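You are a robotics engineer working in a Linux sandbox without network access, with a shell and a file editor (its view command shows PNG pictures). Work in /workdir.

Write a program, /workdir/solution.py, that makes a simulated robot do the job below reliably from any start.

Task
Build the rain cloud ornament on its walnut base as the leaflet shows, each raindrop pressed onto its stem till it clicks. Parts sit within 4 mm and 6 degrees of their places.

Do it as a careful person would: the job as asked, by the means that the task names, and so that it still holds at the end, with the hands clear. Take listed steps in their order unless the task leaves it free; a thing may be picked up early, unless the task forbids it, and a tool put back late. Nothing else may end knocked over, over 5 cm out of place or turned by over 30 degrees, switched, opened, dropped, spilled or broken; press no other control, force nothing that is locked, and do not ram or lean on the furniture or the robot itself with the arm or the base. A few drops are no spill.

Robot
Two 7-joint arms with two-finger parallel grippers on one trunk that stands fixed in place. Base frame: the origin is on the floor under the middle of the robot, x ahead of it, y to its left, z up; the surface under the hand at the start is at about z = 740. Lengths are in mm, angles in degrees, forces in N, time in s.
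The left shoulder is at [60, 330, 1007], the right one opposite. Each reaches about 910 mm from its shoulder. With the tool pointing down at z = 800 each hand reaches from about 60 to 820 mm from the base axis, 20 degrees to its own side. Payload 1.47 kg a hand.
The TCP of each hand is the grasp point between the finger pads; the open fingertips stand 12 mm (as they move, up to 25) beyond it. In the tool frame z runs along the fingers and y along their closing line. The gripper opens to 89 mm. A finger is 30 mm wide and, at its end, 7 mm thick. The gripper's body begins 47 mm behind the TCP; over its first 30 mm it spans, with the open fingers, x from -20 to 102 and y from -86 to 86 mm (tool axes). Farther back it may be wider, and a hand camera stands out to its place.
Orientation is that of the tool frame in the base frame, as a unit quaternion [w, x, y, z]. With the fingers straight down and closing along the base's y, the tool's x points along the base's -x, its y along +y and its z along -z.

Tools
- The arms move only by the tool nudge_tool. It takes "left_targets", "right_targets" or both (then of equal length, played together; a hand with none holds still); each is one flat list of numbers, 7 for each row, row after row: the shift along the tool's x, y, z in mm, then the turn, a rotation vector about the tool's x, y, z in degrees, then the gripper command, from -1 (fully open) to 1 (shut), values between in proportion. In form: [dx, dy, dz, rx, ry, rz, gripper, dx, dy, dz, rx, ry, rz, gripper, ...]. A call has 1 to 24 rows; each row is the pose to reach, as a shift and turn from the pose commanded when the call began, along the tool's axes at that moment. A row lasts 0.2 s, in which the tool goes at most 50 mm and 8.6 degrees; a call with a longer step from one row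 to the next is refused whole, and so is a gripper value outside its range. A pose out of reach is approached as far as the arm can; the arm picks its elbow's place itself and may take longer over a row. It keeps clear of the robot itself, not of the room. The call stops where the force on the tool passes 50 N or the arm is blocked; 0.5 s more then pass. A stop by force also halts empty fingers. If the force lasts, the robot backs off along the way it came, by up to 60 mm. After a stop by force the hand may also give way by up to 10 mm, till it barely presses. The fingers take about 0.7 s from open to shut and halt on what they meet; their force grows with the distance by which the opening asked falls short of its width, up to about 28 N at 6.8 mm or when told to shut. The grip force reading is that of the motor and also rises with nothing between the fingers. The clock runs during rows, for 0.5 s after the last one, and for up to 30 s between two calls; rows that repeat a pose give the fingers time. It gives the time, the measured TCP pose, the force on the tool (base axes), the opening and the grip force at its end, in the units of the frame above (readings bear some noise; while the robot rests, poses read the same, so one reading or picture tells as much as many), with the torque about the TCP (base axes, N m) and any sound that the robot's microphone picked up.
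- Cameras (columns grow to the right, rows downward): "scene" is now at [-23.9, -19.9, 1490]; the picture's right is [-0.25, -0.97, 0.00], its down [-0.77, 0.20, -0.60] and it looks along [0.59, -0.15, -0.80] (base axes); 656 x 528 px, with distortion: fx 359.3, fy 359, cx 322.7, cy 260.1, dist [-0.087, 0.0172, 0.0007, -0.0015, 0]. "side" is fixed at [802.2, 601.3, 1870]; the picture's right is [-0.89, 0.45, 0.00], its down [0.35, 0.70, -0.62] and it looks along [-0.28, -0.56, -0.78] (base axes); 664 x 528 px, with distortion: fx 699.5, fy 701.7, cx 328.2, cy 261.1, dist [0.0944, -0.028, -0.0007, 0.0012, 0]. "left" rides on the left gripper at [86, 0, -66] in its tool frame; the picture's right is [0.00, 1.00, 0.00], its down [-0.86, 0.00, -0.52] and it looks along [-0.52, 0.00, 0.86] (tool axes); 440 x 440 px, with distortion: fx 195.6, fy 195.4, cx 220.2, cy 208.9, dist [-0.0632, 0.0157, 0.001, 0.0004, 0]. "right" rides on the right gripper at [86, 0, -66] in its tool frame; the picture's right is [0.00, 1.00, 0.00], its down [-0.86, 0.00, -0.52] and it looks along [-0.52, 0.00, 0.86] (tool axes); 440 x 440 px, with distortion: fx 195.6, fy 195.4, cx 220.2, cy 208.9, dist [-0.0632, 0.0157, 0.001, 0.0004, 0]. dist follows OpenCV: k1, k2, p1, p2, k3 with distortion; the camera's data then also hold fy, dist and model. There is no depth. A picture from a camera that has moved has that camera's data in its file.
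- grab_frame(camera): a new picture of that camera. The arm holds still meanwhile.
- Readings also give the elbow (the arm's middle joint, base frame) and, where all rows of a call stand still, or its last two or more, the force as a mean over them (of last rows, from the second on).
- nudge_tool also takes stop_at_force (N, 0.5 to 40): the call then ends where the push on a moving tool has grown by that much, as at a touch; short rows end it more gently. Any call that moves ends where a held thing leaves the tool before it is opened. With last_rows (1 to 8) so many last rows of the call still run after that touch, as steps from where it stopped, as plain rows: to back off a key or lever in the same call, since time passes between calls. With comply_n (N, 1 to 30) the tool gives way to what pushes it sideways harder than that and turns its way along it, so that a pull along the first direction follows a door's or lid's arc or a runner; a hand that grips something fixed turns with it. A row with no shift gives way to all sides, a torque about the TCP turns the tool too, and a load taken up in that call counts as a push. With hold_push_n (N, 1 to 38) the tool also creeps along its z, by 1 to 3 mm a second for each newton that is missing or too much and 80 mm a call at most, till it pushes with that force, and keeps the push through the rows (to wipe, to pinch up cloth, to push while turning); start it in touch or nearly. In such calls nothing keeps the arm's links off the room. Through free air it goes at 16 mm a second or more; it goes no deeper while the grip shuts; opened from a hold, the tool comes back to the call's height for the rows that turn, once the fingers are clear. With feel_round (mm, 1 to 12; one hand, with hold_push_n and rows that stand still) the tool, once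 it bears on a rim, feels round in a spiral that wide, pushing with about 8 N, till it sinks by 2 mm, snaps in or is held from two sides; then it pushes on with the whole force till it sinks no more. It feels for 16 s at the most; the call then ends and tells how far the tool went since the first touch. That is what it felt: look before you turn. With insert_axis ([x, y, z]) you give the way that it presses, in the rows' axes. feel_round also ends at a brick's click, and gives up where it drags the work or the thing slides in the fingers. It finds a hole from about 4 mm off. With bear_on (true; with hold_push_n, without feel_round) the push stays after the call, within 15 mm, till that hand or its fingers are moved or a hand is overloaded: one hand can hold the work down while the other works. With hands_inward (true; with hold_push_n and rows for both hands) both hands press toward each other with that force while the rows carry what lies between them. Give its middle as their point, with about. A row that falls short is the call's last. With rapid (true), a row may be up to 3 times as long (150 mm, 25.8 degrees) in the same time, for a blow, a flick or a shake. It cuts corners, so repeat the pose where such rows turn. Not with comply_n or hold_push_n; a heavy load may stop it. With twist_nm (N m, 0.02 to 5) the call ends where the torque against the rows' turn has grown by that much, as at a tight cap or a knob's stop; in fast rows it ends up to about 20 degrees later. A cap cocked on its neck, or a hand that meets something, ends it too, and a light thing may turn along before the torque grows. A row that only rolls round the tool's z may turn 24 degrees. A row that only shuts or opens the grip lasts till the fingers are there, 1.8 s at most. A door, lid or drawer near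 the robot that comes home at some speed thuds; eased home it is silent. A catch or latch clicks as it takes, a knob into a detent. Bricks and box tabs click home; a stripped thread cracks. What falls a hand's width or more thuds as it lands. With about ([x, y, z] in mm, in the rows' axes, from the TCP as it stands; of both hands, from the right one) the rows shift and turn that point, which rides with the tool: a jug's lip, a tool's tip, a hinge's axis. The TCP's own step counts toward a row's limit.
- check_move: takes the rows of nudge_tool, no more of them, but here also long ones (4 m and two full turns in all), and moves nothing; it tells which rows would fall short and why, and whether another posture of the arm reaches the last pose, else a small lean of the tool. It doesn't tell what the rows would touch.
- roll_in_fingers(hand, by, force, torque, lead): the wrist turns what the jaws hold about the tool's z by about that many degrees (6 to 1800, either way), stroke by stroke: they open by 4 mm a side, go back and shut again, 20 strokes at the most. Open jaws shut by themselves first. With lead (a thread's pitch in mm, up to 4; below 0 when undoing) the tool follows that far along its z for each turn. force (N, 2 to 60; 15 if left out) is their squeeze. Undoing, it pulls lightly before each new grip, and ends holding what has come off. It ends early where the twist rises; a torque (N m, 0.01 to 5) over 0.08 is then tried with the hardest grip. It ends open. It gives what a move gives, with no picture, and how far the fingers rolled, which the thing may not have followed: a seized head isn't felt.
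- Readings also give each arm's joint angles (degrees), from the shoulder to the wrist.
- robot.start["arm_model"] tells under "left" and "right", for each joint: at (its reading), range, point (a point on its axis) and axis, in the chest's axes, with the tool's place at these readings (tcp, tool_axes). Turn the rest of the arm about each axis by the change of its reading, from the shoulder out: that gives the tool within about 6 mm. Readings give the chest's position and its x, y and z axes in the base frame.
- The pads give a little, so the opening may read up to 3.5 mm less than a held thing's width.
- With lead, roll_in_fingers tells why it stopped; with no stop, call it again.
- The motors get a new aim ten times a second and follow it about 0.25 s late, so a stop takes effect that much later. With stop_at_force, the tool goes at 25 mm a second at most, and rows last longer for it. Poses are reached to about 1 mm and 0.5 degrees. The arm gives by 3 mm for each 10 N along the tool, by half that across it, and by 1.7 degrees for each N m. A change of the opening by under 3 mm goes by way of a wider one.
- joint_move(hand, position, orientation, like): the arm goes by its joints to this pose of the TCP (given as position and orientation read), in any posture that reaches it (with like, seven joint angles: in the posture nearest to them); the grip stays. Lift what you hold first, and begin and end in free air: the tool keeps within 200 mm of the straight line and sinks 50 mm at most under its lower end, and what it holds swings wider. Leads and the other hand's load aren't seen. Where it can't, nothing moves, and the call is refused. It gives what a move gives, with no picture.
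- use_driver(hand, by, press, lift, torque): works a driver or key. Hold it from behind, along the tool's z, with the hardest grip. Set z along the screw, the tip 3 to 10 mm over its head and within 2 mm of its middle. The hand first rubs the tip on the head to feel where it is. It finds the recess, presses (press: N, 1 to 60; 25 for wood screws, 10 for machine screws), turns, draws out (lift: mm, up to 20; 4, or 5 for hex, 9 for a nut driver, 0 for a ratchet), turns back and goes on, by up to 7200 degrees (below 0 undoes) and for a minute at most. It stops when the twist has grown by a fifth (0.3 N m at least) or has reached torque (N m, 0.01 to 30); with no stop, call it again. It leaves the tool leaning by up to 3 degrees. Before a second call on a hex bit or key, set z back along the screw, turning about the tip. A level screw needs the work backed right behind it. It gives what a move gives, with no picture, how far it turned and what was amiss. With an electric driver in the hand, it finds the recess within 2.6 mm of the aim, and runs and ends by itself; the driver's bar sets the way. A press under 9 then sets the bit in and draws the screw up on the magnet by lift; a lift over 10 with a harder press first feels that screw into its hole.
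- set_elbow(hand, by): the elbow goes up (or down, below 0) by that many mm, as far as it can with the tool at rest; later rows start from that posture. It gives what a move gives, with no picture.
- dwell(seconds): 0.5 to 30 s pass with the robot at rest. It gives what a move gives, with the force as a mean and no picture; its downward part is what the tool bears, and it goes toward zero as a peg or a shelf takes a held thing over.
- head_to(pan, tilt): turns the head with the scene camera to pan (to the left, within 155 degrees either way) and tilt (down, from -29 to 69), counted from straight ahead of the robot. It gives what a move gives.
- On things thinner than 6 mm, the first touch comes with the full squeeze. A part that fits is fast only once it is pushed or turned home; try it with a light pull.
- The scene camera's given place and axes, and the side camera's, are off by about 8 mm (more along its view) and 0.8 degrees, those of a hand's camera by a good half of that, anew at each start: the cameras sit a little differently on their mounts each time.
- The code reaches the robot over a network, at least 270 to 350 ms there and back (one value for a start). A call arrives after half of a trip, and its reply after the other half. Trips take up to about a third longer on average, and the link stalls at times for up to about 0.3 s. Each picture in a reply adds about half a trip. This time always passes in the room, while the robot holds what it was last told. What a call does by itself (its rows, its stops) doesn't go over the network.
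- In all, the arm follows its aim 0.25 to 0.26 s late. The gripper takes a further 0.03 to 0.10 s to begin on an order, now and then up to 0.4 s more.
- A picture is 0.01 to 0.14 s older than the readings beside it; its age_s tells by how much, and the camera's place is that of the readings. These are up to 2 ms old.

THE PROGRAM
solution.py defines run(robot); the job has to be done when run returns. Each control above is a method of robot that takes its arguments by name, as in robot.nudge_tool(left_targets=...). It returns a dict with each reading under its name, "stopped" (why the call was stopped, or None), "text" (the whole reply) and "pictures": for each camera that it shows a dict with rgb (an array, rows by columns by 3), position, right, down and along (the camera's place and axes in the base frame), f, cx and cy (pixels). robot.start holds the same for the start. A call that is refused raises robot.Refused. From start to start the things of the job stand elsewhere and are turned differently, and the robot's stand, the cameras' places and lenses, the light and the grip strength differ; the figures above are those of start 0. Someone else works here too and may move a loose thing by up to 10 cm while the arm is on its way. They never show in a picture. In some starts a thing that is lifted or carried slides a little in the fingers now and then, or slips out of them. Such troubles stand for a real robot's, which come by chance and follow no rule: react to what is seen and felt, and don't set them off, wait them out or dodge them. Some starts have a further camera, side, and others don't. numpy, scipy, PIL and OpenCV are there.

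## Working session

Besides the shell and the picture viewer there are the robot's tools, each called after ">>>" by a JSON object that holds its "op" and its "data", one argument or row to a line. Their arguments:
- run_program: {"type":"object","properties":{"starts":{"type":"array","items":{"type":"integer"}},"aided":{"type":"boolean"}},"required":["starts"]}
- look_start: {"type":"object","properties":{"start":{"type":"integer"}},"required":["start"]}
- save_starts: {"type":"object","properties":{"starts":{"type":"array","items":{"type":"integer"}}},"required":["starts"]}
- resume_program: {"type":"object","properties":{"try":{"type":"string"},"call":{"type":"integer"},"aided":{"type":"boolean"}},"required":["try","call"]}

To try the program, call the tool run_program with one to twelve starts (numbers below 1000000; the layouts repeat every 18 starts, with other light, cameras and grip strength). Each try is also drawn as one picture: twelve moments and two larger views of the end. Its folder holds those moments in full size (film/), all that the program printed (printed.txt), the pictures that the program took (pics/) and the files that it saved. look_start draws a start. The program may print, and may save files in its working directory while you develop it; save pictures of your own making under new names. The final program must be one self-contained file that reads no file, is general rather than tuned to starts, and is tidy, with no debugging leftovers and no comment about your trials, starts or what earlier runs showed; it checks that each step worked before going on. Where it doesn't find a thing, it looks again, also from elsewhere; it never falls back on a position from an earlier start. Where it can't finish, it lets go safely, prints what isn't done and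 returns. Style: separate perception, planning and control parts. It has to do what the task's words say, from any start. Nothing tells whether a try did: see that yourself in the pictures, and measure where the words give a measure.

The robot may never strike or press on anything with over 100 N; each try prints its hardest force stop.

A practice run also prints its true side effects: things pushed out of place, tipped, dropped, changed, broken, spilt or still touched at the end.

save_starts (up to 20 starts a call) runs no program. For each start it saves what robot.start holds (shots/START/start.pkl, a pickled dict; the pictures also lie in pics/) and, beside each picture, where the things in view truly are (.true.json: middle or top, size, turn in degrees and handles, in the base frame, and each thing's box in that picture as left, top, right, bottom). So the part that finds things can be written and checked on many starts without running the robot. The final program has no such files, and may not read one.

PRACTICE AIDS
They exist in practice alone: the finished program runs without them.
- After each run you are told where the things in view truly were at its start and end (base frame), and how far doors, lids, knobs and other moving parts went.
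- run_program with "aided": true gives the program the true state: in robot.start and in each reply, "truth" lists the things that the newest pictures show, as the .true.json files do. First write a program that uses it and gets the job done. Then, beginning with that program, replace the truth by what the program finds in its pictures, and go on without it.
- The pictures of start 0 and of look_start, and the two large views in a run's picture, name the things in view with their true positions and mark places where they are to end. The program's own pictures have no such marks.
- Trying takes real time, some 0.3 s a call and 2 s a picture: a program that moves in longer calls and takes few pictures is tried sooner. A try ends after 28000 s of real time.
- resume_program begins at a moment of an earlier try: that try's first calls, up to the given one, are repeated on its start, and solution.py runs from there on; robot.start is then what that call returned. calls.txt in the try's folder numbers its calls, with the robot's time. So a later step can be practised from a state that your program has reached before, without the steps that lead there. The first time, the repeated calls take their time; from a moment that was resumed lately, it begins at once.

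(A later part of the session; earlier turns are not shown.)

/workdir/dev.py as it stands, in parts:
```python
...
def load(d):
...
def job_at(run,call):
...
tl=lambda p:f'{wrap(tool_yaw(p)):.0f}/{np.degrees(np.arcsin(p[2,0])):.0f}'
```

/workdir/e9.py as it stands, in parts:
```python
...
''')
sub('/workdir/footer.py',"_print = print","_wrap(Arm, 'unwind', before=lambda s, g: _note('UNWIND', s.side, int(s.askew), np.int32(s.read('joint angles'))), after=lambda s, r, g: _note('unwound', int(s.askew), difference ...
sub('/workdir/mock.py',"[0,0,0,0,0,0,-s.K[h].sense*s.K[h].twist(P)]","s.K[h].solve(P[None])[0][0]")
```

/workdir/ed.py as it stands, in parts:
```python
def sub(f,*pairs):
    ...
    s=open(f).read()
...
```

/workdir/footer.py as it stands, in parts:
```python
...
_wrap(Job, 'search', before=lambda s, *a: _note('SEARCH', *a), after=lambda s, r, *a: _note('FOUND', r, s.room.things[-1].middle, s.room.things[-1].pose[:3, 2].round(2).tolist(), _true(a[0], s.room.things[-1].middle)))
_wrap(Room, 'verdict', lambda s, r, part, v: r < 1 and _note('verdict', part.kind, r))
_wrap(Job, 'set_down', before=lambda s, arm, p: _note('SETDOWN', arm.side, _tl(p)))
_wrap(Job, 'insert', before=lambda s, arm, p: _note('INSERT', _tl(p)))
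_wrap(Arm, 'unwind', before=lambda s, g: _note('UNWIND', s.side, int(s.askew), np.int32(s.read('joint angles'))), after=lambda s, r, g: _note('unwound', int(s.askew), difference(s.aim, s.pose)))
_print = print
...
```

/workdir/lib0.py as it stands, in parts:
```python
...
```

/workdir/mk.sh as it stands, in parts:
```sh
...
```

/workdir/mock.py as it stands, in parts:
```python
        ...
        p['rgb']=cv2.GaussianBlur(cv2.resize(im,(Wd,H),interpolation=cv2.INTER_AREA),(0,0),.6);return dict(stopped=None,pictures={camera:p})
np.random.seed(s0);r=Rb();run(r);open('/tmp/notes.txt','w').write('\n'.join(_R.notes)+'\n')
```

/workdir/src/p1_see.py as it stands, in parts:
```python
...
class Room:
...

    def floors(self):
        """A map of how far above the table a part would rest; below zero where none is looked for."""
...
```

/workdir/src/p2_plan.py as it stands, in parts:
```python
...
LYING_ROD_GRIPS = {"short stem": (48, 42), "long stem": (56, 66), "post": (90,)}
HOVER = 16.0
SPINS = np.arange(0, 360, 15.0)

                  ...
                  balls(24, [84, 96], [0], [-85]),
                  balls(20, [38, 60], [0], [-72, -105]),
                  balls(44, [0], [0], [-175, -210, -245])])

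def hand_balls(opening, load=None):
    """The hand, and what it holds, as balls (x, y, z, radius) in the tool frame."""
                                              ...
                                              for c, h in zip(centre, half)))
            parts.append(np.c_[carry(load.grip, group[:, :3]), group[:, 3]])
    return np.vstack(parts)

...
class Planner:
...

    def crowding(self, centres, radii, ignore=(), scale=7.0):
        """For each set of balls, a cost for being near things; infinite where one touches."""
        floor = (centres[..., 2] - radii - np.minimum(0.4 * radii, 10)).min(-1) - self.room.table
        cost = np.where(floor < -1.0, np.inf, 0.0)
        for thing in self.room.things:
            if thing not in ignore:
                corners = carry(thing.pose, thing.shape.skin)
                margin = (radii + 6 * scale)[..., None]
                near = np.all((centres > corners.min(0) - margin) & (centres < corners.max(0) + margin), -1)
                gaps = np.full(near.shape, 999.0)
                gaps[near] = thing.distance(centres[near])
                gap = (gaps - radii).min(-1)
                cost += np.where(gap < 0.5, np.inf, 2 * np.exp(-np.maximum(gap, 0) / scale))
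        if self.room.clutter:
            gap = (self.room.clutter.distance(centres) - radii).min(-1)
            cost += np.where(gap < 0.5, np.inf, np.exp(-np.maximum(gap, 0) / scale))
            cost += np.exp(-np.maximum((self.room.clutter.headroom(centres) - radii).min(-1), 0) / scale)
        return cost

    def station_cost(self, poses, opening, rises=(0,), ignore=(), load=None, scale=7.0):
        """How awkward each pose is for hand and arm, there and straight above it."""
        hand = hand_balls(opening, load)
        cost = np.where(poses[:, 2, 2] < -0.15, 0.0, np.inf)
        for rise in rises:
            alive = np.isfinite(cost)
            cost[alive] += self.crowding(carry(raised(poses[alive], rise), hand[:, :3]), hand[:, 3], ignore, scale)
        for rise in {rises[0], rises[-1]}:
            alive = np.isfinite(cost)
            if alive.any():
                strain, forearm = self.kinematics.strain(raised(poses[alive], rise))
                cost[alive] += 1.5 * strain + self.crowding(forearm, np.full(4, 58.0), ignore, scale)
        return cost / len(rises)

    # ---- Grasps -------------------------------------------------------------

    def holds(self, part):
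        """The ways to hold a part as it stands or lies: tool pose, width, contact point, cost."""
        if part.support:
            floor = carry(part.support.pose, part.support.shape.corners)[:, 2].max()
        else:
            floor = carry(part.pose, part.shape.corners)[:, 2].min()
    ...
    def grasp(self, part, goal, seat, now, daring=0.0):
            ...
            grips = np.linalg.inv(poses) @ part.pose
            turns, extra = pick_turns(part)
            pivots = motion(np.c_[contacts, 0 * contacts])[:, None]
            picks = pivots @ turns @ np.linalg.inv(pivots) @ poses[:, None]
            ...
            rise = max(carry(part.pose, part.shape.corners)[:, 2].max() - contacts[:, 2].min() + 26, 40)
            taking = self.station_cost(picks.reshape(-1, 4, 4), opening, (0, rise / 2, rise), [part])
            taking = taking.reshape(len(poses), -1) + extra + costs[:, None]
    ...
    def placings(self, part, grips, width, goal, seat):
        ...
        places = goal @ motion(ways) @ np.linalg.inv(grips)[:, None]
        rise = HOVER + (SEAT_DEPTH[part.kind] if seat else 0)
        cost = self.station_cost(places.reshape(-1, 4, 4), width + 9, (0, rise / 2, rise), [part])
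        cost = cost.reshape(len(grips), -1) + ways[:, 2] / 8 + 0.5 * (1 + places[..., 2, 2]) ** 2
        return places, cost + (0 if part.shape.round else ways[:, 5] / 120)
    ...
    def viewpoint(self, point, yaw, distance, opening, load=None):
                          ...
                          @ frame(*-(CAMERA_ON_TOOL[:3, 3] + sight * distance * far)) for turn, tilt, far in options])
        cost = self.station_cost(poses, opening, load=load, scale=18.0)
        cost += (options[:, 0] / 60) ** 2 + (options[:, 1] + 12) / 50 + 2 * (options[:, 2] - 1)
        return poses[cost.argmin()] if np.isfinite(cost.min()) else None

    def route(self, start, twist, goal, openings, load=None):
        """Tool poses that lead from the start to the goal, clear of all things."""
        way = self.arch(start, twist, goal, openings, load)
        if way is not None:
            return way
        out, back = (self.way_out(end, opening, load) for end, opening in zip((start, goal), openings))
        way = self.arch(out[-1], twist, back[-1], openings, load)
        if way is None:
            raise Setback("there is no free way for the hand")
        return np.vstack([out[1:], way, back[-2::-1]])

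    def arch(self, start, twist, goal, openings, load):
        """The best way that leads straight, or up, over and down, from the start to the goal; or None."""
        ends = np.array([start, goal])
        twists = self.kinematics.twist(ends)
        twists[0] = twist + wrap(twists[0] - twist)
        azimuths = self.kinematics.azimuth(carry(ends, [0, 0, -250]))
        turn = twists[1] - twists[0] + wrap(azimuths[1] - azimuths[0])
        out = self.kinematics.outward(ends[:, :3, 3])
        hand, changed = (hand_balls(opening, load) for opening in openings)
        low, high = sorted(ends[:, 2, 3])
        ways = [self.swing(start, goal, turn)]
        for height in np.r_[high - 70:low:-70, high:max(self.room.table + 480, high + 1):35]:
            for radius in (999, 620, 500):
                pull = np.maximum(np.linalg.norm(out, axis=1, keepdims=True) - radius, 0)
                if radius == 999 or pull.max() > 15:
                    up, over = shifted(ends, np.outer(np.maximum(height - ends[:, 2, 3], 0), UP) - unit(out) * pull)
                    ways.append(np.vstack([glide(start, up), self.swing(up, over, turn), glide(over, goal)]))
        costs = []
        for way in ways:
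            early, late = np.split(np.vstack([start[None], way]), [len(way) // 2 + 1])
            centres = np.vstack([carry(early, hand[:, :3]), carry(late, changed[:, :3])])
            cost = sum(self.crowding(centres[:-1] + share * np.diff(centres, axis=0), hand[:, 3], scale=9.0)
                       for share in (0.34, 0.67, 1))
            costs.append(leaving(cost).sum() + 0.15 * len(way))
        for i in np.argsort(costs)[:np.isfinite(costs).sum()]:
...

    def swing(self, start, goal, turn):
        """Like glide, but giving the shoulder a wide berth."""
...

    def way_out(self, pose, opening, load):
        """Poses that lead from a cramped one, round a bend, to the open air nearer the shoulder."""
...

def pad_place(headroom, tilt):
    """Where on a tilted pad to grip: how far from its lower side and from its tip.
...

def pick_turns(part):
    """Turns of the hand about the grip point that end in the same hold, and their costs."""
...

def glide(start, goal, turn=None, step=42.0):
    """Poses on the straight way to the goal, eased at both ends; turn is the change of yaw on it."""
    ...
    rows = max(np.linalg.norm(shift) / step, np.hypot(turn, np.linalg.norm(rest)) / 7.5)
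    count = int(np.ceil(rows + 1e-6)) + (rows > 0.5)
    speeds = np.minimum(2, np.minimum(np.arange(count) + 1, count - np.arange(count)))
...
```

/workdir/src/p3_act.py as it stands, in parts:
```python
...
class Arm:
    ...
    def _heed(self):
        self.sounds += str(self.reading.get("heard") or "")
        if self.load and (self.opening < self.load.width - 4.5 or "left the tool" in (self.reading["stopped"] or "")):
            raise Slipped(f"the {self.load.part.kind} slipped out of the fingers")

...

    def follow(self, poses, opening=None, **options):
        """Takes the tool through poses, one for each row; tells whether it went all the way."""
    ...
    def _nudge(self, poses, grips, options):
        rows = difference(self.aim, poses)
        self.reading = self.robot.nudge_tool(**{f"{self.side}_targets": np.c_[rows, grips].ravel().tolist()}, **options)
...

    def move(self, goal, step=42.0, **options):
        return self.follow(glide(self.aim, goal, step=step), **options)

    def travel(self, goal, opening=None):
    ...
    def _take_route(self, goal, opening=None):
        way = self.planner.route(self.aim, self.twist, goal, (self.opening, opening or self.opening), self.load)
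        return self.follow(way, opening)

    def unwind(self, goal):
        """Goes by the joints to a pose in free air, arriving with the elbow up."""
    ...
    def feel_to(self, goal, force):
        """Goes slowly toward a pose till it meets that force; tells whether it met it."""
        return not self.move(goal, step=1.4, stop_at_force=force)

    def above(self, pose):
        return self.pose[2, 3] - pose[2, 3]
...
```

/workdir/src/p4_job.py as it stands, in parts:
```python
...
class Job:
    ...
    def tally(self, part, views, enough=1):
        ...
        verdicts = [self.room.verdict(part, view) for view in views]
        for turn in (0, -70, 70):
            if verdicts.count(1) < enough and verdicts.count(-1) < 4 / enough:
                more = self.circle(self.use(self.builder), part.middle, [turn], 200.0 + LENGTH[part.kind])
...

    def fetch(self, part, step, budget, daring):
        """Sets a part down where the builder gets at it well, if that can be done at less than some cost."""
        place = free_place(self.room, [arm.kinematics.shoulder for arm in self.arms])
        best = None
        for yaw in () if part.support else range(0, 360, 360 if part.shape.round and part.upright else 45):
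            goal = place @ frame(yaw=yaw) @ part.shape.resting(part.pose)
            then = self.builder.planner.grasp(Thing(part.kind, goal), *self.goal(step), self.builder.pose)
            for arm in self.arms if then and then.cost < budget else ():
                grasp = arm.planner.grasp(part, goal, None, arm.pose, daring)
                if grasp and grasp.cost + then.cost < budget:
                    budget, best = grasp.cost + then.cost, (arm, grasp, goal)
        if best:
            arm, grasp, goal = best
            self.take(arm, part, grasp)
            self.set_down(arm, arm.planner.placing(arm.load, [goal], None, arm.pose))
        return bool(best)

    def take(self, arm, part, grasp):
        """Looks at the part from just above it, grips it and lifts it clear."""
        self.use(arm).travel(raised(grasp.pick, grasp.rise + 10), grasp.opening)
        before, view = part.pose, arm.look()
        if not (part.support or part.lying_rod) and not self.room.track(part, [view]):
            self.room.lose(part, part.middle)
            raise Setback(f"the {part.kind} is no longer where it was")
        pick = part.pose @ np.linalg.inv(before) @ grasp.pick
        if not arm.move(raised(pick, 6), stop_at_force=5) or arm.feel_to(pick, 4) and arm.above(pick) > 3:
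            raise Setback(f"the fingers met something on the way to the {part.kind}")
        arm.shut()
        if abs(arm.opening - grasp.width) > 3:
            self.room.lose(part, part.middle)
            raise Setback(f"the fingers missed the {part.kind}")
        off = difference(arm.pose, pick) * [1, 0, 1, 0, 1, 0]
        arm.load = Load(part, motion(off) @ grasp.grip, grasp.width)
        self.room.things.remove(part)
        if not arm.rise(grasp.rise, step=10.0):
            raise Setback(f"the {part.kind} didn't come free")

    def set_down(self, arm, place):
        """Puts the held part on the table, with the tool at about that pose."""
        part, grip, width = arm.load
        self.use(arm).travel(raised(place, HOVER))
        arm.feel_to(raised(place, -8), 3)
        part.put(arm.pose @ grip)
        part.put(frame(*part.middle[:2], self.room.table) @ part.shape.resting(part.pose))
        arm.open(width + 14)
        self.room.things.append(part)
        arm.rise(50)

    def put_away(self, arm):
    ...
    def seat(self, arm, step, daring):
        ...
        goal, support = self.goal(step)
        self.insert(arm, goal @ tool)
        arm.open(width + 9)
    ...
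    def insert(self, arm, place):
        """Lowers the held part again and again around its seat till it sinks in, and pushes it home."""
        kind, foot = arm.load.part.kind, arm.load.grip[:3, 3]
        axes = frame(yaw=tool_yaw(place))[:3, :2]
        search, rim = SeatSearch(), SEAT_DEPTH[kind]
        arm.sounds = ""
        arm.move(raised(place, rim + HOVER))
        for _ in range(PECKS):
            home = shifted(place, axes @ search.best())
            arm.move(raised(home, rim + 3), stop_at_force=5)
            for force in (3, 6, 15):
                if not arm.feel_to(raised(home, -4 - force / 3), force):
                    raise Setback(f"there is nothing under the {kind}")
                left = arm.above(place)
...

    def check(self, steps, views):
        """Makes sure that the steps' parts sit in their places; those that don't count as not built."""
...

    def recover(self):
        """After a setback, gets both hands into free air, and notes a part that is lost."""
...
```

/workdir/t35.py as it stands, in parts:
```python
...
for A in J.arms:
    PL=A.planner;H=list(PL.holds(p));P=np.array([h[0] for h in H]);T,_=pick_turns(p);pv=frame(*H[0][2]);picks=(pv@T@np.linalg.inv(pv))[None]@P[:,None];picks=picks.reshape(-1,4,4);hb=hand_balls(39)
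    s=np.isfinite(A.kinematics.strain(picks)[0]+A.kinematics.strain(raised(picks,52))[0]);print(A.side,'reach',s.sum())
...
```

View /workdir/pics/a.png

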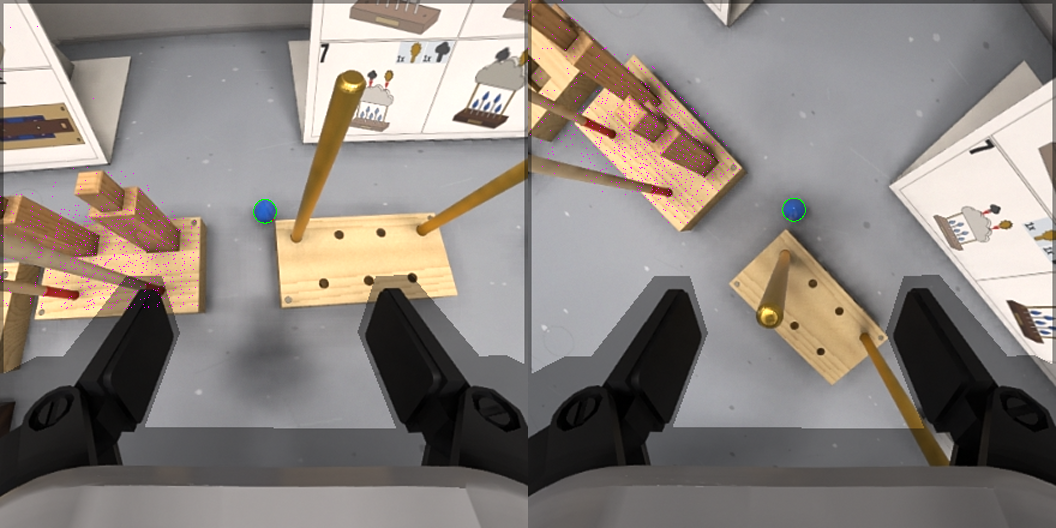

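```bash
cd /workdir; cp -r src src_014; cat > e10.py <<'E'
from ed import sub
sub('2',
'HOVER = 16.0\n','''HOVER = 40.0  # a carried part stays this far over its seat, ...
SLIDE = 22.0  # ... as it may have slid down in the fingers by about so much
''',
'balls(20, [38, 60], [0], [-72, -105])','balls(20, [38, 60], [-8, 8], [-70, -105])',
'''            parts.append(np.c_[carry(load.grip, group[:, :3]), group[:, 3]])
''','''            for slid in np.arange(0, slide + 1, SLIDE / 2):
                parts.append(np.c_[carry(load.grip, group[:, :3] - slid * UP), group[:, 3]])
''',
'def hand_balls(opening, load=None):','def hand_balls(opening, load=None, slide=0.0):',
('    def crowding(self','    # ---- Grasps'),'''    def crowding(self, centres, radii, ignore=(), scale=7.0):
        """For each set of balls, a cost for being near things, and the gap to the nearest."""
        floor = (centres[..., 2] - radii - np.minimum(0.4 * radii, 10)).min(-1) - self.room.table
        gaps = [np.where(floor < -1.0, floor, 999.0)]
        for thing in self.room.things:
            if thing not in ignore:
                corners = carry(thing.pose, thing.shape.skin)
                margin = (radii + 6 * scale)[..., None]
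                near = np.all((centres > corners.min(0) - margin) & (centres < corners.max(0) + margin), -1)
                distances = np.full(near.shape, 999.0)
                distances[near] = thing.distance(centres[near])
                gaps.append((distances - radii).min(-1))
        cost = 0
        if self.room.clutter:
            gaps.append((self.room.clutter.distance(centres) - radii).min(-1))
            cost = np.exp(-np.maximum((self.room.clutter.headroom(centres) - radii).min(-1), 0) / scale)
        return cost + 2 * np.exp(-np.maximum(gaps, 0) / scale).sum(0), np.min(gaps, 0)

    def arm_cost(self, poses, ignore=()):
        """How awkward each pose is for the arm; infinite where it can't be taken."""
        strain, forearm = self.kinematics.strain(poses)
        cost, gap = self.crowding(forearm, np.full(4, 58.0), ignore)
        return np.where(gap > 10, cost + 1.5 * strain, np.inf)

    def station_cost(self, poses, opening, rises=(0,), ignore=(), load=None, scale=7.0, least=0.5):
        """How awkward each pose is for hand and arm, there and straight above it."""
        hand = hand_balls(opening, load)
        total = np.where(poses[:, 2, 2] < -0.15, 0.0, np.inf)
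        levels = [shifted(poses, np.outer(rise, UP)) for rise in rises]
        for level in levels:
            alive = np.isfinite(total)
            cost, gap = self.crowding(carry(level[alive], hand[:, :3]), hand[:, 3], ignore, scale)
            total[alive] += np.where(gap > least, cost, np.inf)
        for level in (levels[0], levels[-1]):
            alive = np.isfinite(total)
            if alive.any():
                total[alive] += self.arm_cost(level[alive], ignore)
        return total / len(rises)

''',
'''            turns, extra = pick_turns(part)
''','''            turns, extra = pick_turns(part, exact=bool(seat))
''',
'''        rise = HOVER + (SEAT_DEPTH[part.kind] if seat else 0)
        cost = self.station_cost(places.reshape(-1, 4, 4), width + 9, (0, rise / 2, rise), [part])
''','''        rise = HOVER + (SEAT_DEPTH[part.kind] if seat else 0)
        cost = self.station_cost(places.reshape(-1, 4, 4), width + 9, (0, 20, rise), [part])
''',
'''        cost = self.station_cost(poses, opening, load=load, scale=18.0)
''','''        rises = np.outer([0, 0.5, 1], np.maximum(self.room.top() + 45 - poses[:, 2, 3], 0))
        cost = self.station_cost(poses, opening, rises, load=load, scale=18.0, least=20.0)
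''',
('    def route(self','        ends = np.array([start, goal])'),'''    def route(self, start, twist, goal, openings, load=None):
        """Tool poses that lead from the start to the goal, and how much room the hand has at each."""
        hands = [hand_balls(opening, load, SLIDE) for opening in openings]
        way = self.arch(start, twist, goal, hands)
        if way is None:
            out, back = (self.way_out(end, hand) for end, hand in zip((start, goal), hands))
            way = self.arch(out[-1], twist, back[-1], hands)
            if way is None:
                raise Setback("there is no free way for the hand")
            way = np.vstack([out[1:], way, back[-2::-1]])
        return way, self.passage(start, way, hands)[1]

    def passage(self, start, way, hands):
        """The cost of a way on which the hand changes its form halfway, and the least gap in each of its rows.

        The hand may be as near to things as it is at the way's ends, but only close to these.
        """
        poses = np.vstack([start[None], way])
        fine = poses[:-1, None] + np.linspace(0, 1, 6)[:, None, None] * np.diff(poses, axis=0)[:, None]
        costs, gaps = np.zeros(fine.shape[:2]), np.full(fine.shape[:2], 999.0)
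        for hand, rows in zip(hands, (slice(len(way) // 2 + 3), slice(len(way) // 2, None))):
            costs[rows], gap = self.crowding(carry(fine[rows], hand[:, :3]), hand[:, 3], scale=9.0)
            gaps[rows] = np.minimum(gaps[rows], gap)
        least = [gaps[end, end] - 2 + np.linalg.norm((fine - poses[end])[..., 3], axis=-1) / 20 for end in (0, -1)]
        free = np.all(gaps > np.minimum(np.minimum(*least), 4))
        return costs.sum() + 0.15 * len(way) if free else np.inf, gaps.min(1)

    def best_way(self, start, ways, hands):
        costs = [self.passage(start, way, hands)[0] for way in ways]
        order = np.argsort(costs)[:np.isfinite(costs).sum()]
        return next((ways[i] for i in order if np.isfinite(self.arm_cost(ways[i]))[2:].all()), None)

    def arch(self, start, twist, goal, hands):
        """The best way that leads straight, or up, over and down, from the start to the goal; or None."""
''',
'''        hand, changed = (hand_balls(opening, load) for opening in openings)
''','',
('''        costs = []
        for way in ways:''','    def swing('),'''        return self.best_way(start, ways, hands)

''',
('    def way_out(self','def pad_place'),'''    def way_out(self, pose, hand):
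        """Poses that lead from a cramped one, round a bend, to the open air nearer the shoulder."""
        out = self.kinematics.outward(pose[:3, 3])
        haven = shifted(pose, 480 * unit(out) - out + max(self.room.table + 370 - pose[2, 3], 0) * UP)
        offsets = self.random.normal([0, 0, 60, 0, 0, 0], [50, 50, 50, 4, 8, 10], (80, 6))
        bends = shifted(pose @ motion(offsets * [0, 0, 0, 1, 1, 1]), offsets[:, :3] - 40 * unit(out))
        way = self.best_way(pose, [np.vstack([glide(pose, bend), glide(bend, haven)]) for bend in bends], [hand] * 2)
        return pose[None] if way is None else np.vstack([pose[None], way])


''',
('def pick_turns(part):','def glide('),'''def pick_turns(part, exact):
    """Turns of the hand about the grip point that end in the same hold, or nearly so, and their costs."""
    spins = SPINS if part.shape.round and part.upright else [0]
    may_lean = part.kind == "white cloud" or part.kind == "raindrop" and not exact
    turns = lattice(spins, [0, -8, 8, -16, 16] if may_lean else [0])
    axis = part.pose[:3, 0] if part.upright else unit(part.pose[:3, 2] * [1, 1, 0])
    spun, leant = (motion(np.outer(turns[:, i], np.r_[0, 0, 0, about])) for i, about in enumerate((UP, axis)))
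    return spun @ leant, abs(turns[:, 1]) / (5 if exact else 12)


''')
sub('1','''    def floors(self):''','''    def top(self):
        """The height of the highest part."""
        return max([carry(part.pose, part.shape.skin)[:, 2].max() for part in self.of(*LENGTH)], default=self.table)

    def floors(self):''')
sub('3',
('    def follow(self','        rows = difference(self.aim, poses)'),'''    def follow(self, poses, opening=None, force=0):
        """Takes the tool through poses, one for each row; tells whether it went all the way.

        The opening changes halfway. A row with a force is slow, and ends the move on meeting that force.
        """
        grips = np.full(len(poses), self.grip_command)
        if opening is not None:
            grips[len(poses) // 2:] = self.grip_command = max(1 - 2 * opening / FULL_OPENING, -1.0)
        forces = np.broadcast_to(force, len(poses))
        legs = np.split(np.arange(len(poses)), np.flatnonzero(np.diff(forces)) + 1)
        calls = [leg[first:first + 22] for leg in legs for first in range(0, len(leg), 22)]
        return all(self._nudge(np.array(poses)[rows], grips[rows], forces[rows[0]]) for rows in calls)

    def _nudge(self, poses, grips, force):
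        options = {"stop_at_force": float(force)} if force else {}
''',
'''    def move(self, goal, step=42.0, **options):
        return self.follow(glide(self.aim, goal, step=step), **options)
''','''    def move(self, goal, step=42.0, force=0):
        return self.follow(glide(self.aim, goal, step=step), force=force)
''',
('        way = self.planner.route(','    def unwind'),'''        way, gaps = self.planner.route(self.aim, self.twist, goal, (self.opening, opening or self.opening), self.load)
        return self.follow(way, opening, np.where(gaps < 12, 8, 0))

''',
'step=1.4, stop_at_force=force)','step=1.4, force=force)')
sub('2','    count = int(np.ceil(rows + 1e-6)) + (rows > 0.5)','    count = int(np.ceil(rows + 1e-6)) + (rows > 0.5)')
sub('4','arm.move(raised(pick, 6), stop_at_force=5)','arm.move(raised(pick, 6), force=5)',
('        arm.move(raised(place, rim + HOVER))\n','            for force in (3, 6, 15):'),'''        arm.move(raised(place, rim + HOVER))
        for peck in range(PECKS):
            if peck == 3 and kind != "raindrop":
                search, rim = SeatSearch(), self.feel_rim(arm, place)
            home = shifted(place, axes @ search.best())
            arm.move(raised(home, rim + 3), force=5)
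''',
'''    def check(self, steps, views):''','''    def feel_rim(self, arm, place):
        """How far over its place the held part meets the rim; one that has slid down may have been home already."""
        depth = SEAT_DEPTH[arm.load.part.kind]
        beside = shifted(place, 7 * (place @ arm.load.grip)[:3, 0])
        arm.rise(depth + 3, step=10.0)
        arm.move(raised(beside, arm.above(place)))
        arm.feel_to(raised(beside, depth - 3), 3)
        rim = max(arm.above(place), depth)
        arm.rise(3)
        return rim

    def check(self, steps, views):''')
E
python e10.py; cat > t36.py <<'E'
from dev import *
def plan(J,p,step):
    B=J.builder;g=B.planner.grasp(p,*J.goal(step),B.rest_pose);out=[(g.cost-1,'direct',B,g)] if g else []
    if not g or g.cost>3:
        goal=free_place(J.room,[a.kinematics.shoulder for a in J.arms])@p.shape.resting(p.pose)
        for A in J.arms:
            g=A.planner.grasp(p,goal,None,A.rest_pose)
            if g: out.append((g.cost+1,A.side,A,g))
    if not out: return 'NONE'
    c,how,A,g=min(out,key=lambda o:o[0]);H=hand_balls(g.opening);gap=A.planner.crowding(carry(np.array([raised(g.pick,r) for r in range(0,60,8)]),H[:,:3]),H[:,3],[p])[1].min()
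    t=time.time()
    try: w,gp=A.planner.route(A.rest_pose,0,raised(g.pick,g.rise+10),(89,g.opening));r=f'{len(w)} rows gap {gp.min():.0f} tight {(gp<12).sum()}'
    except Setback: r='NOWAY'
    return f'{how} {g.cost:.1f} {tl(g.pick)} lean {np.degrees(np.arcsin(g.pick[2,1])):.0f} gap {gap:.0f} | {r} {time.time()-t:.1f}s'
if __name__=='__main__':
  for run,c in(('014_start28',200),('014_start29',208)):
    J=job_at(run,c if c==200 else 217);t=time.time();print(plan(J,J.loose('raindrop')[0],('raindrop',36)),time.time()-t)
E
python t36.py
```

```text
Traceback (most recent call last):
  File "/workdir/t36.py", line 17, in <module>
    J=job_at(run,c if c==200 else 217);t=time.time();print(plan(J,J.loose('raindrop')[0],('raindrop',36)),time.time()-t)
                                                                  ~~~~~~~~~~~~~~~~~~~^^^
IndexError: list index out of range
```

```bash
cd /workdir; sed -i "s/for run,c in((.*/for run,c in(('014_start28',notes('014_start28','PRINT')[0][0]),('014_start29',217)):/; s/c if c==200 else 217/c/" t36.py; python t36.py
```

```text
NONE 1.2159357070922852
left 3.6 12/7 lean 0 gap 6 | 36 rows gap 8 tight 2 2.8s 3.1472370624542236
```

```bash
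cd /workdir; sed -i 's/pick_turns(p)/pick_turns(p,False)/; /^st,L,P=getlog/,$d' t35.py; python t35.py | head -9; python - <<'E'
import cv2,glob
im=cv2.imread('start0/pics/000_side.png');im2=cv2.imread('start0/pics/000_scene.png')
from dev import *
ims=[]
for c,h in(('side','left'),('scene','left'),('scene','right')):
    p=json.load(open(f'start0/pics/000_{c}.json'));p['rgb']=cv2.imread(f'start0/pics/000_{c}.png')[...,::-1];v=View(p,Mount())
    P=shifted(tool_pose(180),{'left':[440.2,142.3,997.8],'right':[424,-324.5,1069.9]}[h]);c0=v.project(carry(P,[20,0,-80]));s=3.2
    im=cv2.warpAffine(v.rgb[...,::-1].clip(0,255)**.6*9.2,np.array([[s,0,210-s*c0[0]],[0,s,230-s*c0[1]]]),(420,460),flags=cv2.INTER_CUBIC).clip(0,255).astype(np.uint8);m=np.zeros(im.shape[:2],np.uint8)
    for b in hand_balls(89):
        w=carry(P,b[:3]);q=(v.project(w)-c0)*s+[210,230];cv2.circle(m,tuple(np.int32(q)),int(b[3]*s*v.focal[0]/local(v.pose,w)[2]),1,-1)
    cv2.drawContours(im,cv2.findContours(m,cv2.RETR_LIST,1)[0],-1,(0,0,255),1);ims.append(im)
cv2.imwrite('pics/a.png',np.hstack(ims))
E
```

```text
[728.82  86.16 758.29]
[340.     0.   740.79]
then 0.8613053426790331
left reach 879
   64/-7 [(('clutter',), 0), (('post', 691, 59), 1), (('rack', 669, 0), 4)]
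   -101/7 [(('rack', 669, 0), -2), (('post', 691, 59), 0), (('clutter',), 0)]
   4/0 [(('post', 691, 59), -3), (('clutter',), 3), (('rack', 669, 0), 4)]
   -11/0 [(('clutter',), -3), (('rack', 669, 0), -1), (('post', 691, 59), 3)]
   64/0 [(('post', 691, 59), -5), (('rack', 669, 0), 4), (('clutter',), 10)]
```

View /workdir/pics/a.png

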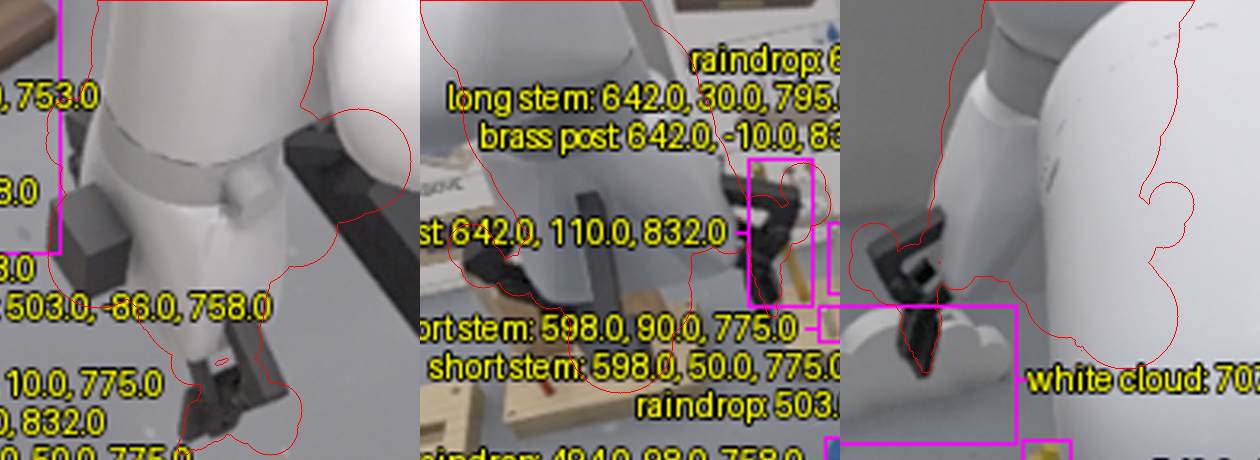

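```bash
cd /workdir; cat > e11.py <<'E'
from ed import sub
sub('2',
'balls(20, [38, 60], [-8, 8], [-70, -105])','balls(20, [38, 60], [-5, 5], [-70, -105])',
('    def holds(self, part):','        best = None'),'''    def holds(self, part, exact):
        """The ways to hold a part as it stands or lies: tool pose, width, contact point, cost."""
        if part.support:
            floor = carry(part.support.pose, part.support.shape.corners)[:, 2].max()
        else:
            floor = carry(part.pose, part.shape.corners)[:, 2].min()
        for (yaw, width, contact, cost), tilt in itertools.product(pinches(part, exact), np.arange(-52.5, 53, 7.5)):
            inward, deep = pad_place(contact[2] - floor - 1.0, tilt)
            pad = frame((15.5 - inward) * np.sign(tilt), 0, deep - finger_tip(width))
            pose = shifted(tool_pose(yaw, tilt), contact) @ pad
            if np.min(part.distance(carry(pose, BODY[:, :3])) - BODY[:, 3]) > 5:
                yield pose, width, contact, cost + 0.2 * (tilt / 30) ** 2 + 2 / min(inward, deep)

    def grasp(self, part, goal, seat, now, daring=0.0, without=None):
        """The best grasp with which the part can be taken up and also put at the goal, or None.

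        seat is what it is to sit in there, if anything; without is a thing that will be out of the way.
        """
        holds = list(self.holds(part, exact=bool(seat)))
''',
'opening, (0, rise / 2, rise), [part])','opening, (0, rise / 2, rise), [part, without], least=2.0)',
'''            taking = self.station_cost(picks.reshape(-1, 4, 4), opening, (0, rise / 2, rise), [part, without], least=2.0)
''','''            taking = self.station_cost(picks.reshape(-1, 4, 4), opening, (0, rise / 2, rise), [part, without])
''',
'def pad_place(','''def pinches(part, exact):
    """Where the fingers can meet a part: the tool's yaw, the width, the point, a cost.

    Unless the hold has to be exact, a lying round part may also be taken askew.
    """
    lying = part.shape.round and not part.upright
    for width, axis, heights in GRIPS[part.kind]:
        closing = np.cross(part.pose[:3, 2], UP) if lying else part.pose[:3, axis]
        sides = () if abs(closing[2]) > 0.5 else (90,) if part.shape.round and not lying else (90, -90)
        for height, side in itertools.product(LYING_ROD_GRIPS[part.kind] if part.lying_rod else heights, sides):
            cost = (width > 50) + max(height - 70, 0) / 80
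            yield heading(closing) + side, width, carry(part.pose, [0, 0, height]), cost
    for skew in (-120, -90, -60, 60, 90, 120) if lying and not exact else ():
        yaw = heading(part.pose[:3, 2]) + skew
        closing = tool_pose(yaw)[:3, 1]
        span = (carry(part.pose, part.shape.corners) - part.middle) @ closing
        if np.ptp(span) < 75:
            yield yaw, round(np.ptp(span)), part.middle + closing * (span.min() + span.max()) / 2, 3.0


def pad_place(''',
'''    may_lean = part.kind == "white cloud" or part.kind == "raindrop" and not exact
''','''    may_lean = part.kind == "white cloud" or part.kind == "raindrop" and not exact
''')
sub('3','''    def above(self, pose):''','''    def holds(self, part, grasp):
        """Whether the shut fingers stand as far apart as the part would keep them."""
        narrowest = GRIPS[part.kind][0][0] if part.shape.round else grasp.width
        return narrowest - 3 < self.opening < grasp.width + 3

    def above(self, pose):''',
'''        if self.load and (self.opening < self.load.width - 4.5 or "left the tool" in (self.reading["stopped"] or "")):
''','''        left = "left the tool" in (self.reading["stopped"] or "")
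        if self.load and (left or self.opening < min(self.load.width, 24) - 4.5):
''')
sub('4',
'for turn in (0, -70, 70):\n            if verdicts','for turn in sorted((-135, 0, 135), key=lambda turn: abs(turn - self.builder.twist)):\n            if verdicts',
('    def fetch(self','    def set_down('),'''    def fetch(self, part, step, budget, daring):
        """Sets a part down where the builder gets at it well, if that can be done at less than some cost."""
        place = free_place(self.room, [arm.kinematics.shoulder for arm in self.arms])
        best = None
        for yaw in () if part.support else range(0, 360, 360 if part.shape.round and part.upright else 45):
            goal = place @ frame(yaw=yaw) @ part.shape.resting(part.pose)
            then = self.builder.planner.grasp(Thing(part.kind, goal), *self.goal(step), self.builder.pose)
            for cost, *plan in self.ways_to_fetch(part, goal, daring) if then and then.cost < budget else ():
                if cost + then.cost < budget:
                    budget, best = cost + then.cost, (goal, *plan)
        if best:
            goal, arm, grasp, lift = best
            if lift:
                self.take(*lift)
            self.take(arm, part, grasp)
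            self.set_down(arm, arm.planner.placing(arm.load, [goal], None, arm.pose))
            if lift:
                self.put_back(lift[0])
        return bool(best)

    def ways_to_fetch(self, part, goal, daring):
        """Cost, arm and grasp for each way; and how the other arm takes a post out of the way for it, if it does."""
        posts = [post for post in self.loose("post") if post.support and post.distance(part.middle) < 110]
        for (arm, other), post in itertools.product(itertools.permutations(self.arms), [None] + posts):
            grasp = arm.planner.grasp(part, goal, None, arm.pose, daring, without=post)
            lift = grasp and post and other.planner.grasp(post, post.pose, post.support, other.pose)
            if lift:
                yield grasp.cost + lift.cost + 1, arm, grasp, (other, post, lift)
            elif grasp and not post:
                yield grasp.cost, arm, grasp, None

    def close_on(self, arm, part, grasp):
        """Looks at the part from just above it and shuts the fingers on it; gives the tool's intended pose."""
        self.use(arm).travel(raised(grasp.pick, grasp.rise + 10), grasp.opening)
        before = part.pose
        if not (part.support or part.lying_rod) and not self.room.track(part, [arm.look()]):
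            self.room.lose(part, part.middle)
            raise Setback(f"the {part.kind} is no longer where it was")
        pick = part.pose @ np.linalg.inv(before) @ grasp.pick
        if not arm.move(raised(pick, 6), force=5) or arm.feel_to(pick, 4) and arm.above(pick) > 3:
            raise Setback(f"the fingers met something on the way to the {part.kind}")
        arm.shut()
        return pick

    def take(self, arm, part, grasp):
        """Grips the part and lifts it clear."""
        pick = self.close_on(arm, part, grasp)
        if not arm.holds(part, grasp):
            self.room.lose(part, part.middle)
            raise Setback(f"the fingers missed the {part.kind}")
        off = difference(arm.pose, pick) * [1, 0, 1, 0, 1, 0]
        arm.load = Load(part, motion(off) @ grasp.grip, grasp.width)
        self.room.things.remove(part)
        if not arm.rise(grasp.rise + 10, step=10.0):
            raise Setback(f"the {part.kind} didn't come free")

    def let_go(self, arm, part):
        """Opens the fingers and raises them over the part."""
        arm.open(arm.opening + 10)
        if part not in self.room.things:
            self.room.things.append(part)
        arm.rise(carry(part.pose, part.shape.corners)[:, 2].max() + 45 - arm.pose[2, 3])

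    def put_back(self, arm):
        """Returns the held rod to its hole in the rack."""
        part, grip, _ = arm.load
        place, depth = part.pose @ np.linalg.inv(grip), RACK_HEIGHT - RACK_FLOOR
        self.use(arm).travel(raised(place, depth + HOVER))
        self.insert(arm, place, depth)
        self.let_go(arm, part)

''',
'''        part, grip, width = arm.load
        self.use(arm).travel(raised(place, HOVER))
        arm.feel_to(raised(place, -8), 3)
''','''        part, grip, _ = arm.load
        self.use(arm).travel(raised(place, HOVER))
        if arm.move(raised(place, 6), force=4):
            arm.feel_to(raised(place, -8), 3)
''',
'''        arm.open(width + 14)
        self.room.things.append(part)
        arm.rise(50)
''','''        self.let_go(arm, part)
''',
'''        part, grip, width = arm.load
        for _ in range(3):''','''        part, grip, _ = arm.load
        for _ in range(3):''',
('        self.insert(arm, goal @ tool)','        """Lowers the held'),'''        self.insert(arm, goal @ tool, SEAT_DEPTH[part.kind])
        part.put(goal, support)
        self.built[step] = part
        self.let_go(arm, part)
        self.check(step, [arm.look()])

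    def insert(self, arm, place, depth):
''',
'search, rim = SeatSearch(), SEAT_DEPTH[kind]','search, rim = SeatSearch(), depth',
'self.feel_rim(arm, place)','self.feel_rim(arm, place, depth)',
'def feel_rim(self, arm, place):','def feel_rim(self, arm, place, depth):',
'''        depth = SEAT_DEPTH[arm.load.part.kind]
''','',
('    def check(self, steps, views):','    def recover('),'''    def check(self, step, views):
        """Makes sure, by eye or else by touch, that a step's part sits in its place; if not, it isn't built."""
        part, arm = self.built[step], self.builder
        there, gone = self.tally(part, views)
        if there or not gone:
            return
        grasp = arm.planner.grasp(part, *self.goal(step), arm.pose)
        if not (self.right(arm, part, grasp) if grasp else gone < 2):
            self.room.lose(self.built.pop(step), part.middle)
            raise Setback(f"the {describe(step)} is not in its place")

    def right(self, arm, part, grasp):
        """Shuts the fingers where a part should stand, which rights one that leans; tells whether it was there."""
        self.close_on(arm, part, grasp if part.shape.round else grasp._replace(opening=FULL_OPENING))
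        there = arm.holds(part, grasp)
        self.let_go(arm, part)
        return there

    def inspect(self):
        """Looks over all that is built."""
        views = self.circle(self.use(self.builder), self.base.middle + 130 * UP, (-135, 135), 360.0)
        self.room.track(self.base, views)
        for step, part in list(self.built.items()):
            part.put(*self.goal(step))
            if sum(self.room.verdict(part, view) for view in views) < 0:
                self.check(step, [])

''')
sub('/workdir/footer.py',"before=lambda s, arm, p: _note('INSERT'","before=lambda s, arm, p, d: _note('INSERT'",
"_wrap(Room, 'verdict', lambda s, r, part, v: r < 1 and _note('verdict', part.kind, r))",
"""_wrap(Job, 'tally', lambda s, r, part, v, *a: r != (1, 0) and _note('tally', part.kind, r, len(v)))
_wrap(Job, 'right', lambda s, r, arm, part, g: _note('RIGHT', part.kind, r))
_wrap(Job, 'feel_rim', lambda s, r, *a: _note('RIM', round(r, 1)))
_wrap(Planner, 'route', lambda s, r, *a: r[1].min() < 12 and _note('tight', np.int32(np.minimum(r[1], 99)).tolist()))""",
"_note('UNWIND', s.side, int(s.askew), np.int32(s.read('joint angles'))), after=lambda s, r, g: _note('unwound', int(s.askew), difference(s.aim, s.pose)))","_note('UNWIND', s.side, int(s.askew), np.int32(s.read('joint angles'))))")
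E
python e11.py; ./mk.sh; for s in 10 11; do (OMP_NUM_THREADS=1 timeout 550 python mock.py $s 2>&1 | tail -12; cp /tmp/notes.txt /tmp/notes$s.txt) & done; wait; grep -E "TAKE l|SETD|PRINT|TAKE r post|RIGHT|tally" /tmp/notes10.txt | cut -c1-120; grep -c tight /tmp/notes1[01].txt;  grep tight /tmp/notes10.txt | head -12 | cut -c1-150
```

```text
2039 solution.py
The ornament is built.
t 528.7999999999919 cpu 52
raindrop at +36 mm: there is no free way for the hand
post at +110 mm: there is nothing under the post
post at +110 mm: there is nothing under the post
post at +110 mm: there is nothing under the post
post at +110 mm: there is nothing under the post
post at +110 mm: there is nothing under the post
The ornament is built.
t 746.5000000000198 cpu 67
175 t326 TAKE r post [687.  61. 849.] yaw165 tilt-30 cost0.7
180 t339 TAKE l raindrop [726.  84. 770.] yaw-150 tilt-23 cost1.0
189 t362 SETDOWN left [343.  -2. 770.] yaw-30 tilt-23
197 t381 PRINT raindrop at +36 mm: there is no free way for the hand
197 t381 SETDOWN right [421. -84. 775.] yaw-90 tilt57
222 t429 TAKE r post [688. -57. 849.] yaw135 tilt-30 cost0.9
236 t458 TAKE r post [420. -94. 771.] yaw90 tilt-38 cost1.6
247 t483 PRINT post at +110 mm: there is nothing under the post
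255 t497 PRINT post at +110 mm: there is nothing under the post
257 t500 SETDOWN right [366. -20. 771.] yaw0 tilt-37
270 t530 TAKE r post [362. -20. 770.] yaw0 tilt-22 cost2.0
281 t555 PRINT post at +110 mm: there is nothing under the post
289 t570 PRINT post at +110 mm: there is nothing under the post
297 t585 PRINT post at +110 mm: there is nothing under the post
299 t588 SETDOWN right [362. -20. 770.] yaw0 tilt-22
311 t617 TAKE r post [366. -20. 771.] yaw0 tilt-38 cost2.1
380 t747 PRINT The ornament is built.
/tmp/notes10.txt:13
/tmp/notes11.txt:5
42 t86 tight [1, 20, 38, 68, 68, 68, 68, 68, 68, 68, 68, 68, 68, 68, 68, 68, 68, 68, 68, 68, 68, 34, 17]
56 t112 tight [2, 20, 38, 61, 68, 68, 68, 68, 68, 68, 68, 68, 68, 68, 68, 68, 68, 68, 68, 68, 68, 68, 68, 68, 68, 68, 68, 34, 17]
73 t148 tight [2, 21, 36, 46, 58, 68, 68, 68, 68, 68, 68, 68, 68, 68, 68, 68, 68, 68, 68, 68, 68, 68, 68, 34, 17]
83 t165 tight [20, 39, 68, 68, 68, 68, 68, 68, 68, 68, 68, 68, 68, 68, 68, 68, 68, 68, 68, 68, 68, 68, 68, 68, 68, 68, 68, 68, 64, 41, 25, 11]
98 t194 tight [20, 31, 54, 68, 68, 68, 68, 68, 68, 68, 68, 68, 68, 68, 68, 68, 68, 68, 68, 68, 68, 68, 68, 68, 68, 68, 68, 68, 68, 68, 68, 68, 68, 68,
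105 t212 tight [11, 10, 25, 40, 68, 68, 68, 68, 68, 68, 68, 68, 68, 68, 68, 68, 68, 68, 68, 68, 68, 68, 68, 68, 68, 68, 45, 28, 17]
158 t297 tight [26, 36, 68, 68, 68, 68, 68, 68, 68, 68, 68, 68, 55, 22, 18, 20, 40, 47, 25, 14, 10]
165 t310 tight [10, 17, 29, 49, 48, 48, 68, 68, 68, 68, 68, 68, 68, 68, 68, 68, 68, 68, 68, 68, 68, 68, 68, 68, 68, 68, 68, 68, 68, 35, 15]
249 t486 tight [-11, 9, 22, 40, 68, 68, 68, 68, 68, 68, 68, 68, 50, 29, 21, 16]
257 t500 tight [-11, 9, 22, 40, 68, 68, 68, 68, 68, 68, 68, 68, 68, 68, 68, 68, 68, 68, 68, 68, 68, 68, 68, 68, 68, 68, 68, 68, 68, 68, 68, 68]
283 t558 tight [-11, 9, 22, 40, 68, 68, 68, 68, 68, 68, 68, 68, 50, 29, 21, 16]
291 t573 tight [-11, 9, 22, 40, 68, 68, 68, 68, 68, 68, 68, 68, 68, 68, 68, 68, 50, 29, 21, 17]
```

```bash
cd /workdir; cat > e12.py <<'E'
from ed import sub
sub('2','contacts[:, 2].min() + 26, 40)','contacts[:, 2].min() + 36, 60)')
sub('4','raised(grasp.pick, grasp.rise + 10)','raised(grasp.pick, grasp.rise)','arm.rise(grasp.rise + 10, step=10.0)','arm.rise(grasp.rise, step=10.0)',
('        part, grip, _ = arm.load\n        place, depth','        self.let_go(arm, part)\n\n    def set_down'),'''        part = arm.load.part
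        place = arm.planner.placing(arm.load, [part.pose], part.support, arm.pose)
        self.use(arm).travel(raised(place, SEAT_DEPTH[part.kind] + HOVER))
        self.insert(arm, place, RACK_HEIGHT - RACK_FLOOR)
''',
'arm.move(raised(place, rim + HOVER))','arm.move(raised(place, arm.above(place)))')
E
sed -i 's/^np.random.seed(s0);r=Rb()/_wrap(Job,"insert",before=lambda s,a,p,d:r.held[a.side] and _note("mockheld",difference(a.load.grip,r.held[a.side][1])))\n&/' mock.py;  OMP_NUM_THREADS=1 timeout 550 python mock.py 10 >/dev/null; awk '$1>=196 && $1<=248' /tmp/notes.txt | cut -c1-120; python e12.py
```

```text
197 t381 PRINT raindrop at +36 mm: there is no free way for the hand
197 t381 SETDOWN right [421. -84. 775.] yaw-90 tilt57
201 t392 feel 3 [-0.  0. -0.] [0, 0, 0] 
208 t406 track base True 0.97 [-0.1 -0.  -0.1] true-est None
208 t406 TAKE r raindrop [342.   1. 768.] yaw15 tilt-7 cost0.9
210 t409 track raindrop True 1.00 [ 0.2 -0.2 -0. ] true-est None
212 t412 feel 4 [-0.  0. -0.] [0, 0, 0] 
216 t421 track base True 0.97 [-0.1  0.   0. ] true-est None
216 t421 mockheld [   0.2    0.1   -0.4   -0.     0.  -112.8]
216 t421 INSERT [ 420. -386.  867.] yaw-71 tilt-8
219 t426 HEARD snap
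219 t426 feel 3 [-0. -0.  5.] [0, 0, 0] stop
222 t429 SEATED ('raindrop', 36) [ 420. -386.  919.] yaw-71 tilt-8 [-10 -13  -1 139   6  58  54]
222 t429 TAKE r post [688. -57. 849.] yaw135 tilt-30 cost0.9
226 t441 feel 4 [-0. -0. -0.] [0, 0, 0] 
230 t448 track base True 1.00 [ 0.2 -0.1  0. ] true-est None
230 t448 mockheld [ -0.3  -0.2  -0.4  -0.   -0.  -45.2]
230 t448 INSERT [ 409. -233.  852.] yaw94 tilt-30
233 t454 feel 3 [-0.  0.  5.] [0, 0, 0] stop
236 t458 SEATED ('post', -110) [ 409. -233.  968.] yaw94 tilt-30 [ 27 -10   4 130 -26  77 -52]
236 t458 TAKE r post [420. -94. 771.] yaw90 tilt-38 cost1.6
239 t464 feel 4 [-0.  0. -0.] [0, 0, 0] 
244 t476 track base True 0.95 [ 0.2 -0.  -0. ] true-est None
244 t476 mockheld [-16.1   4.1  -0.4  -0.   -0.  -75.2]
244 t476 INSERT [ 408. -477.  842.] yaw49 tilt52
247 t483 feel 3 [-0. -0. -0.] [0, 0, 0] 
247 t483 PRINT post at +110 mm: there is nothing under the post
```

```bash
cd /workdir; ./mk.sh; cat > mocks.sh <<'E'
#!/bin/sh
# mocks.sh START... : offline smoke tests, two at a time
echo "$@" | tr ' ' '\n' | OMP_NUM_THREADS=1 xargs -P2 -I{} sh -c 'echo {} $(timeout 400 python mock.py {} 2>&1 | tail -6 | cut -c1-110)'
E
chmod +x mocks.sh; ./mocks.sh 10 5 7 8 3 1 0 2 4 6 9 12 13 14 15 16 17
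```

```text
2039 solution.py
5 The ornament is built. t 485.79999999998955 cpu 42
10 The ornament is built. t 578.3999999999975 cpu 54
7 The ornament is built. t 508.19999999998885 cpu 51
8 The ornament is built. t 473.99999999999 cpu 47
3 The ornament is built. t 482.59999999998956 cpu 44
1 The ornament is built. t 480.1999999999897 cpu 44
0 The ornament is built. t 493.19999999998925 cpu 43
2 The ornament is built. t 459.19999999999067 cpu 43
4 The ornament is built. t 466.9999999999902 cpu 44
6 The ornament is built. t 476.3999999999901 cpu 46
9 The ornament is built. t 500.1999999999891 cpu 45
12 The ornament is built. t 509.5999999999884 cpu 47
13 The ornament is built. t 516.5999999999897 cpu 50
14 The ornament is built. t 453.7999999999909 cpu 44
15 The ornament is built. t 462.79999999999046 cpu 45
16 The ornament is built. t 496.59999999998905 cpu 56
17 The ornament is built. t 470.99999999999 cpu 45
```

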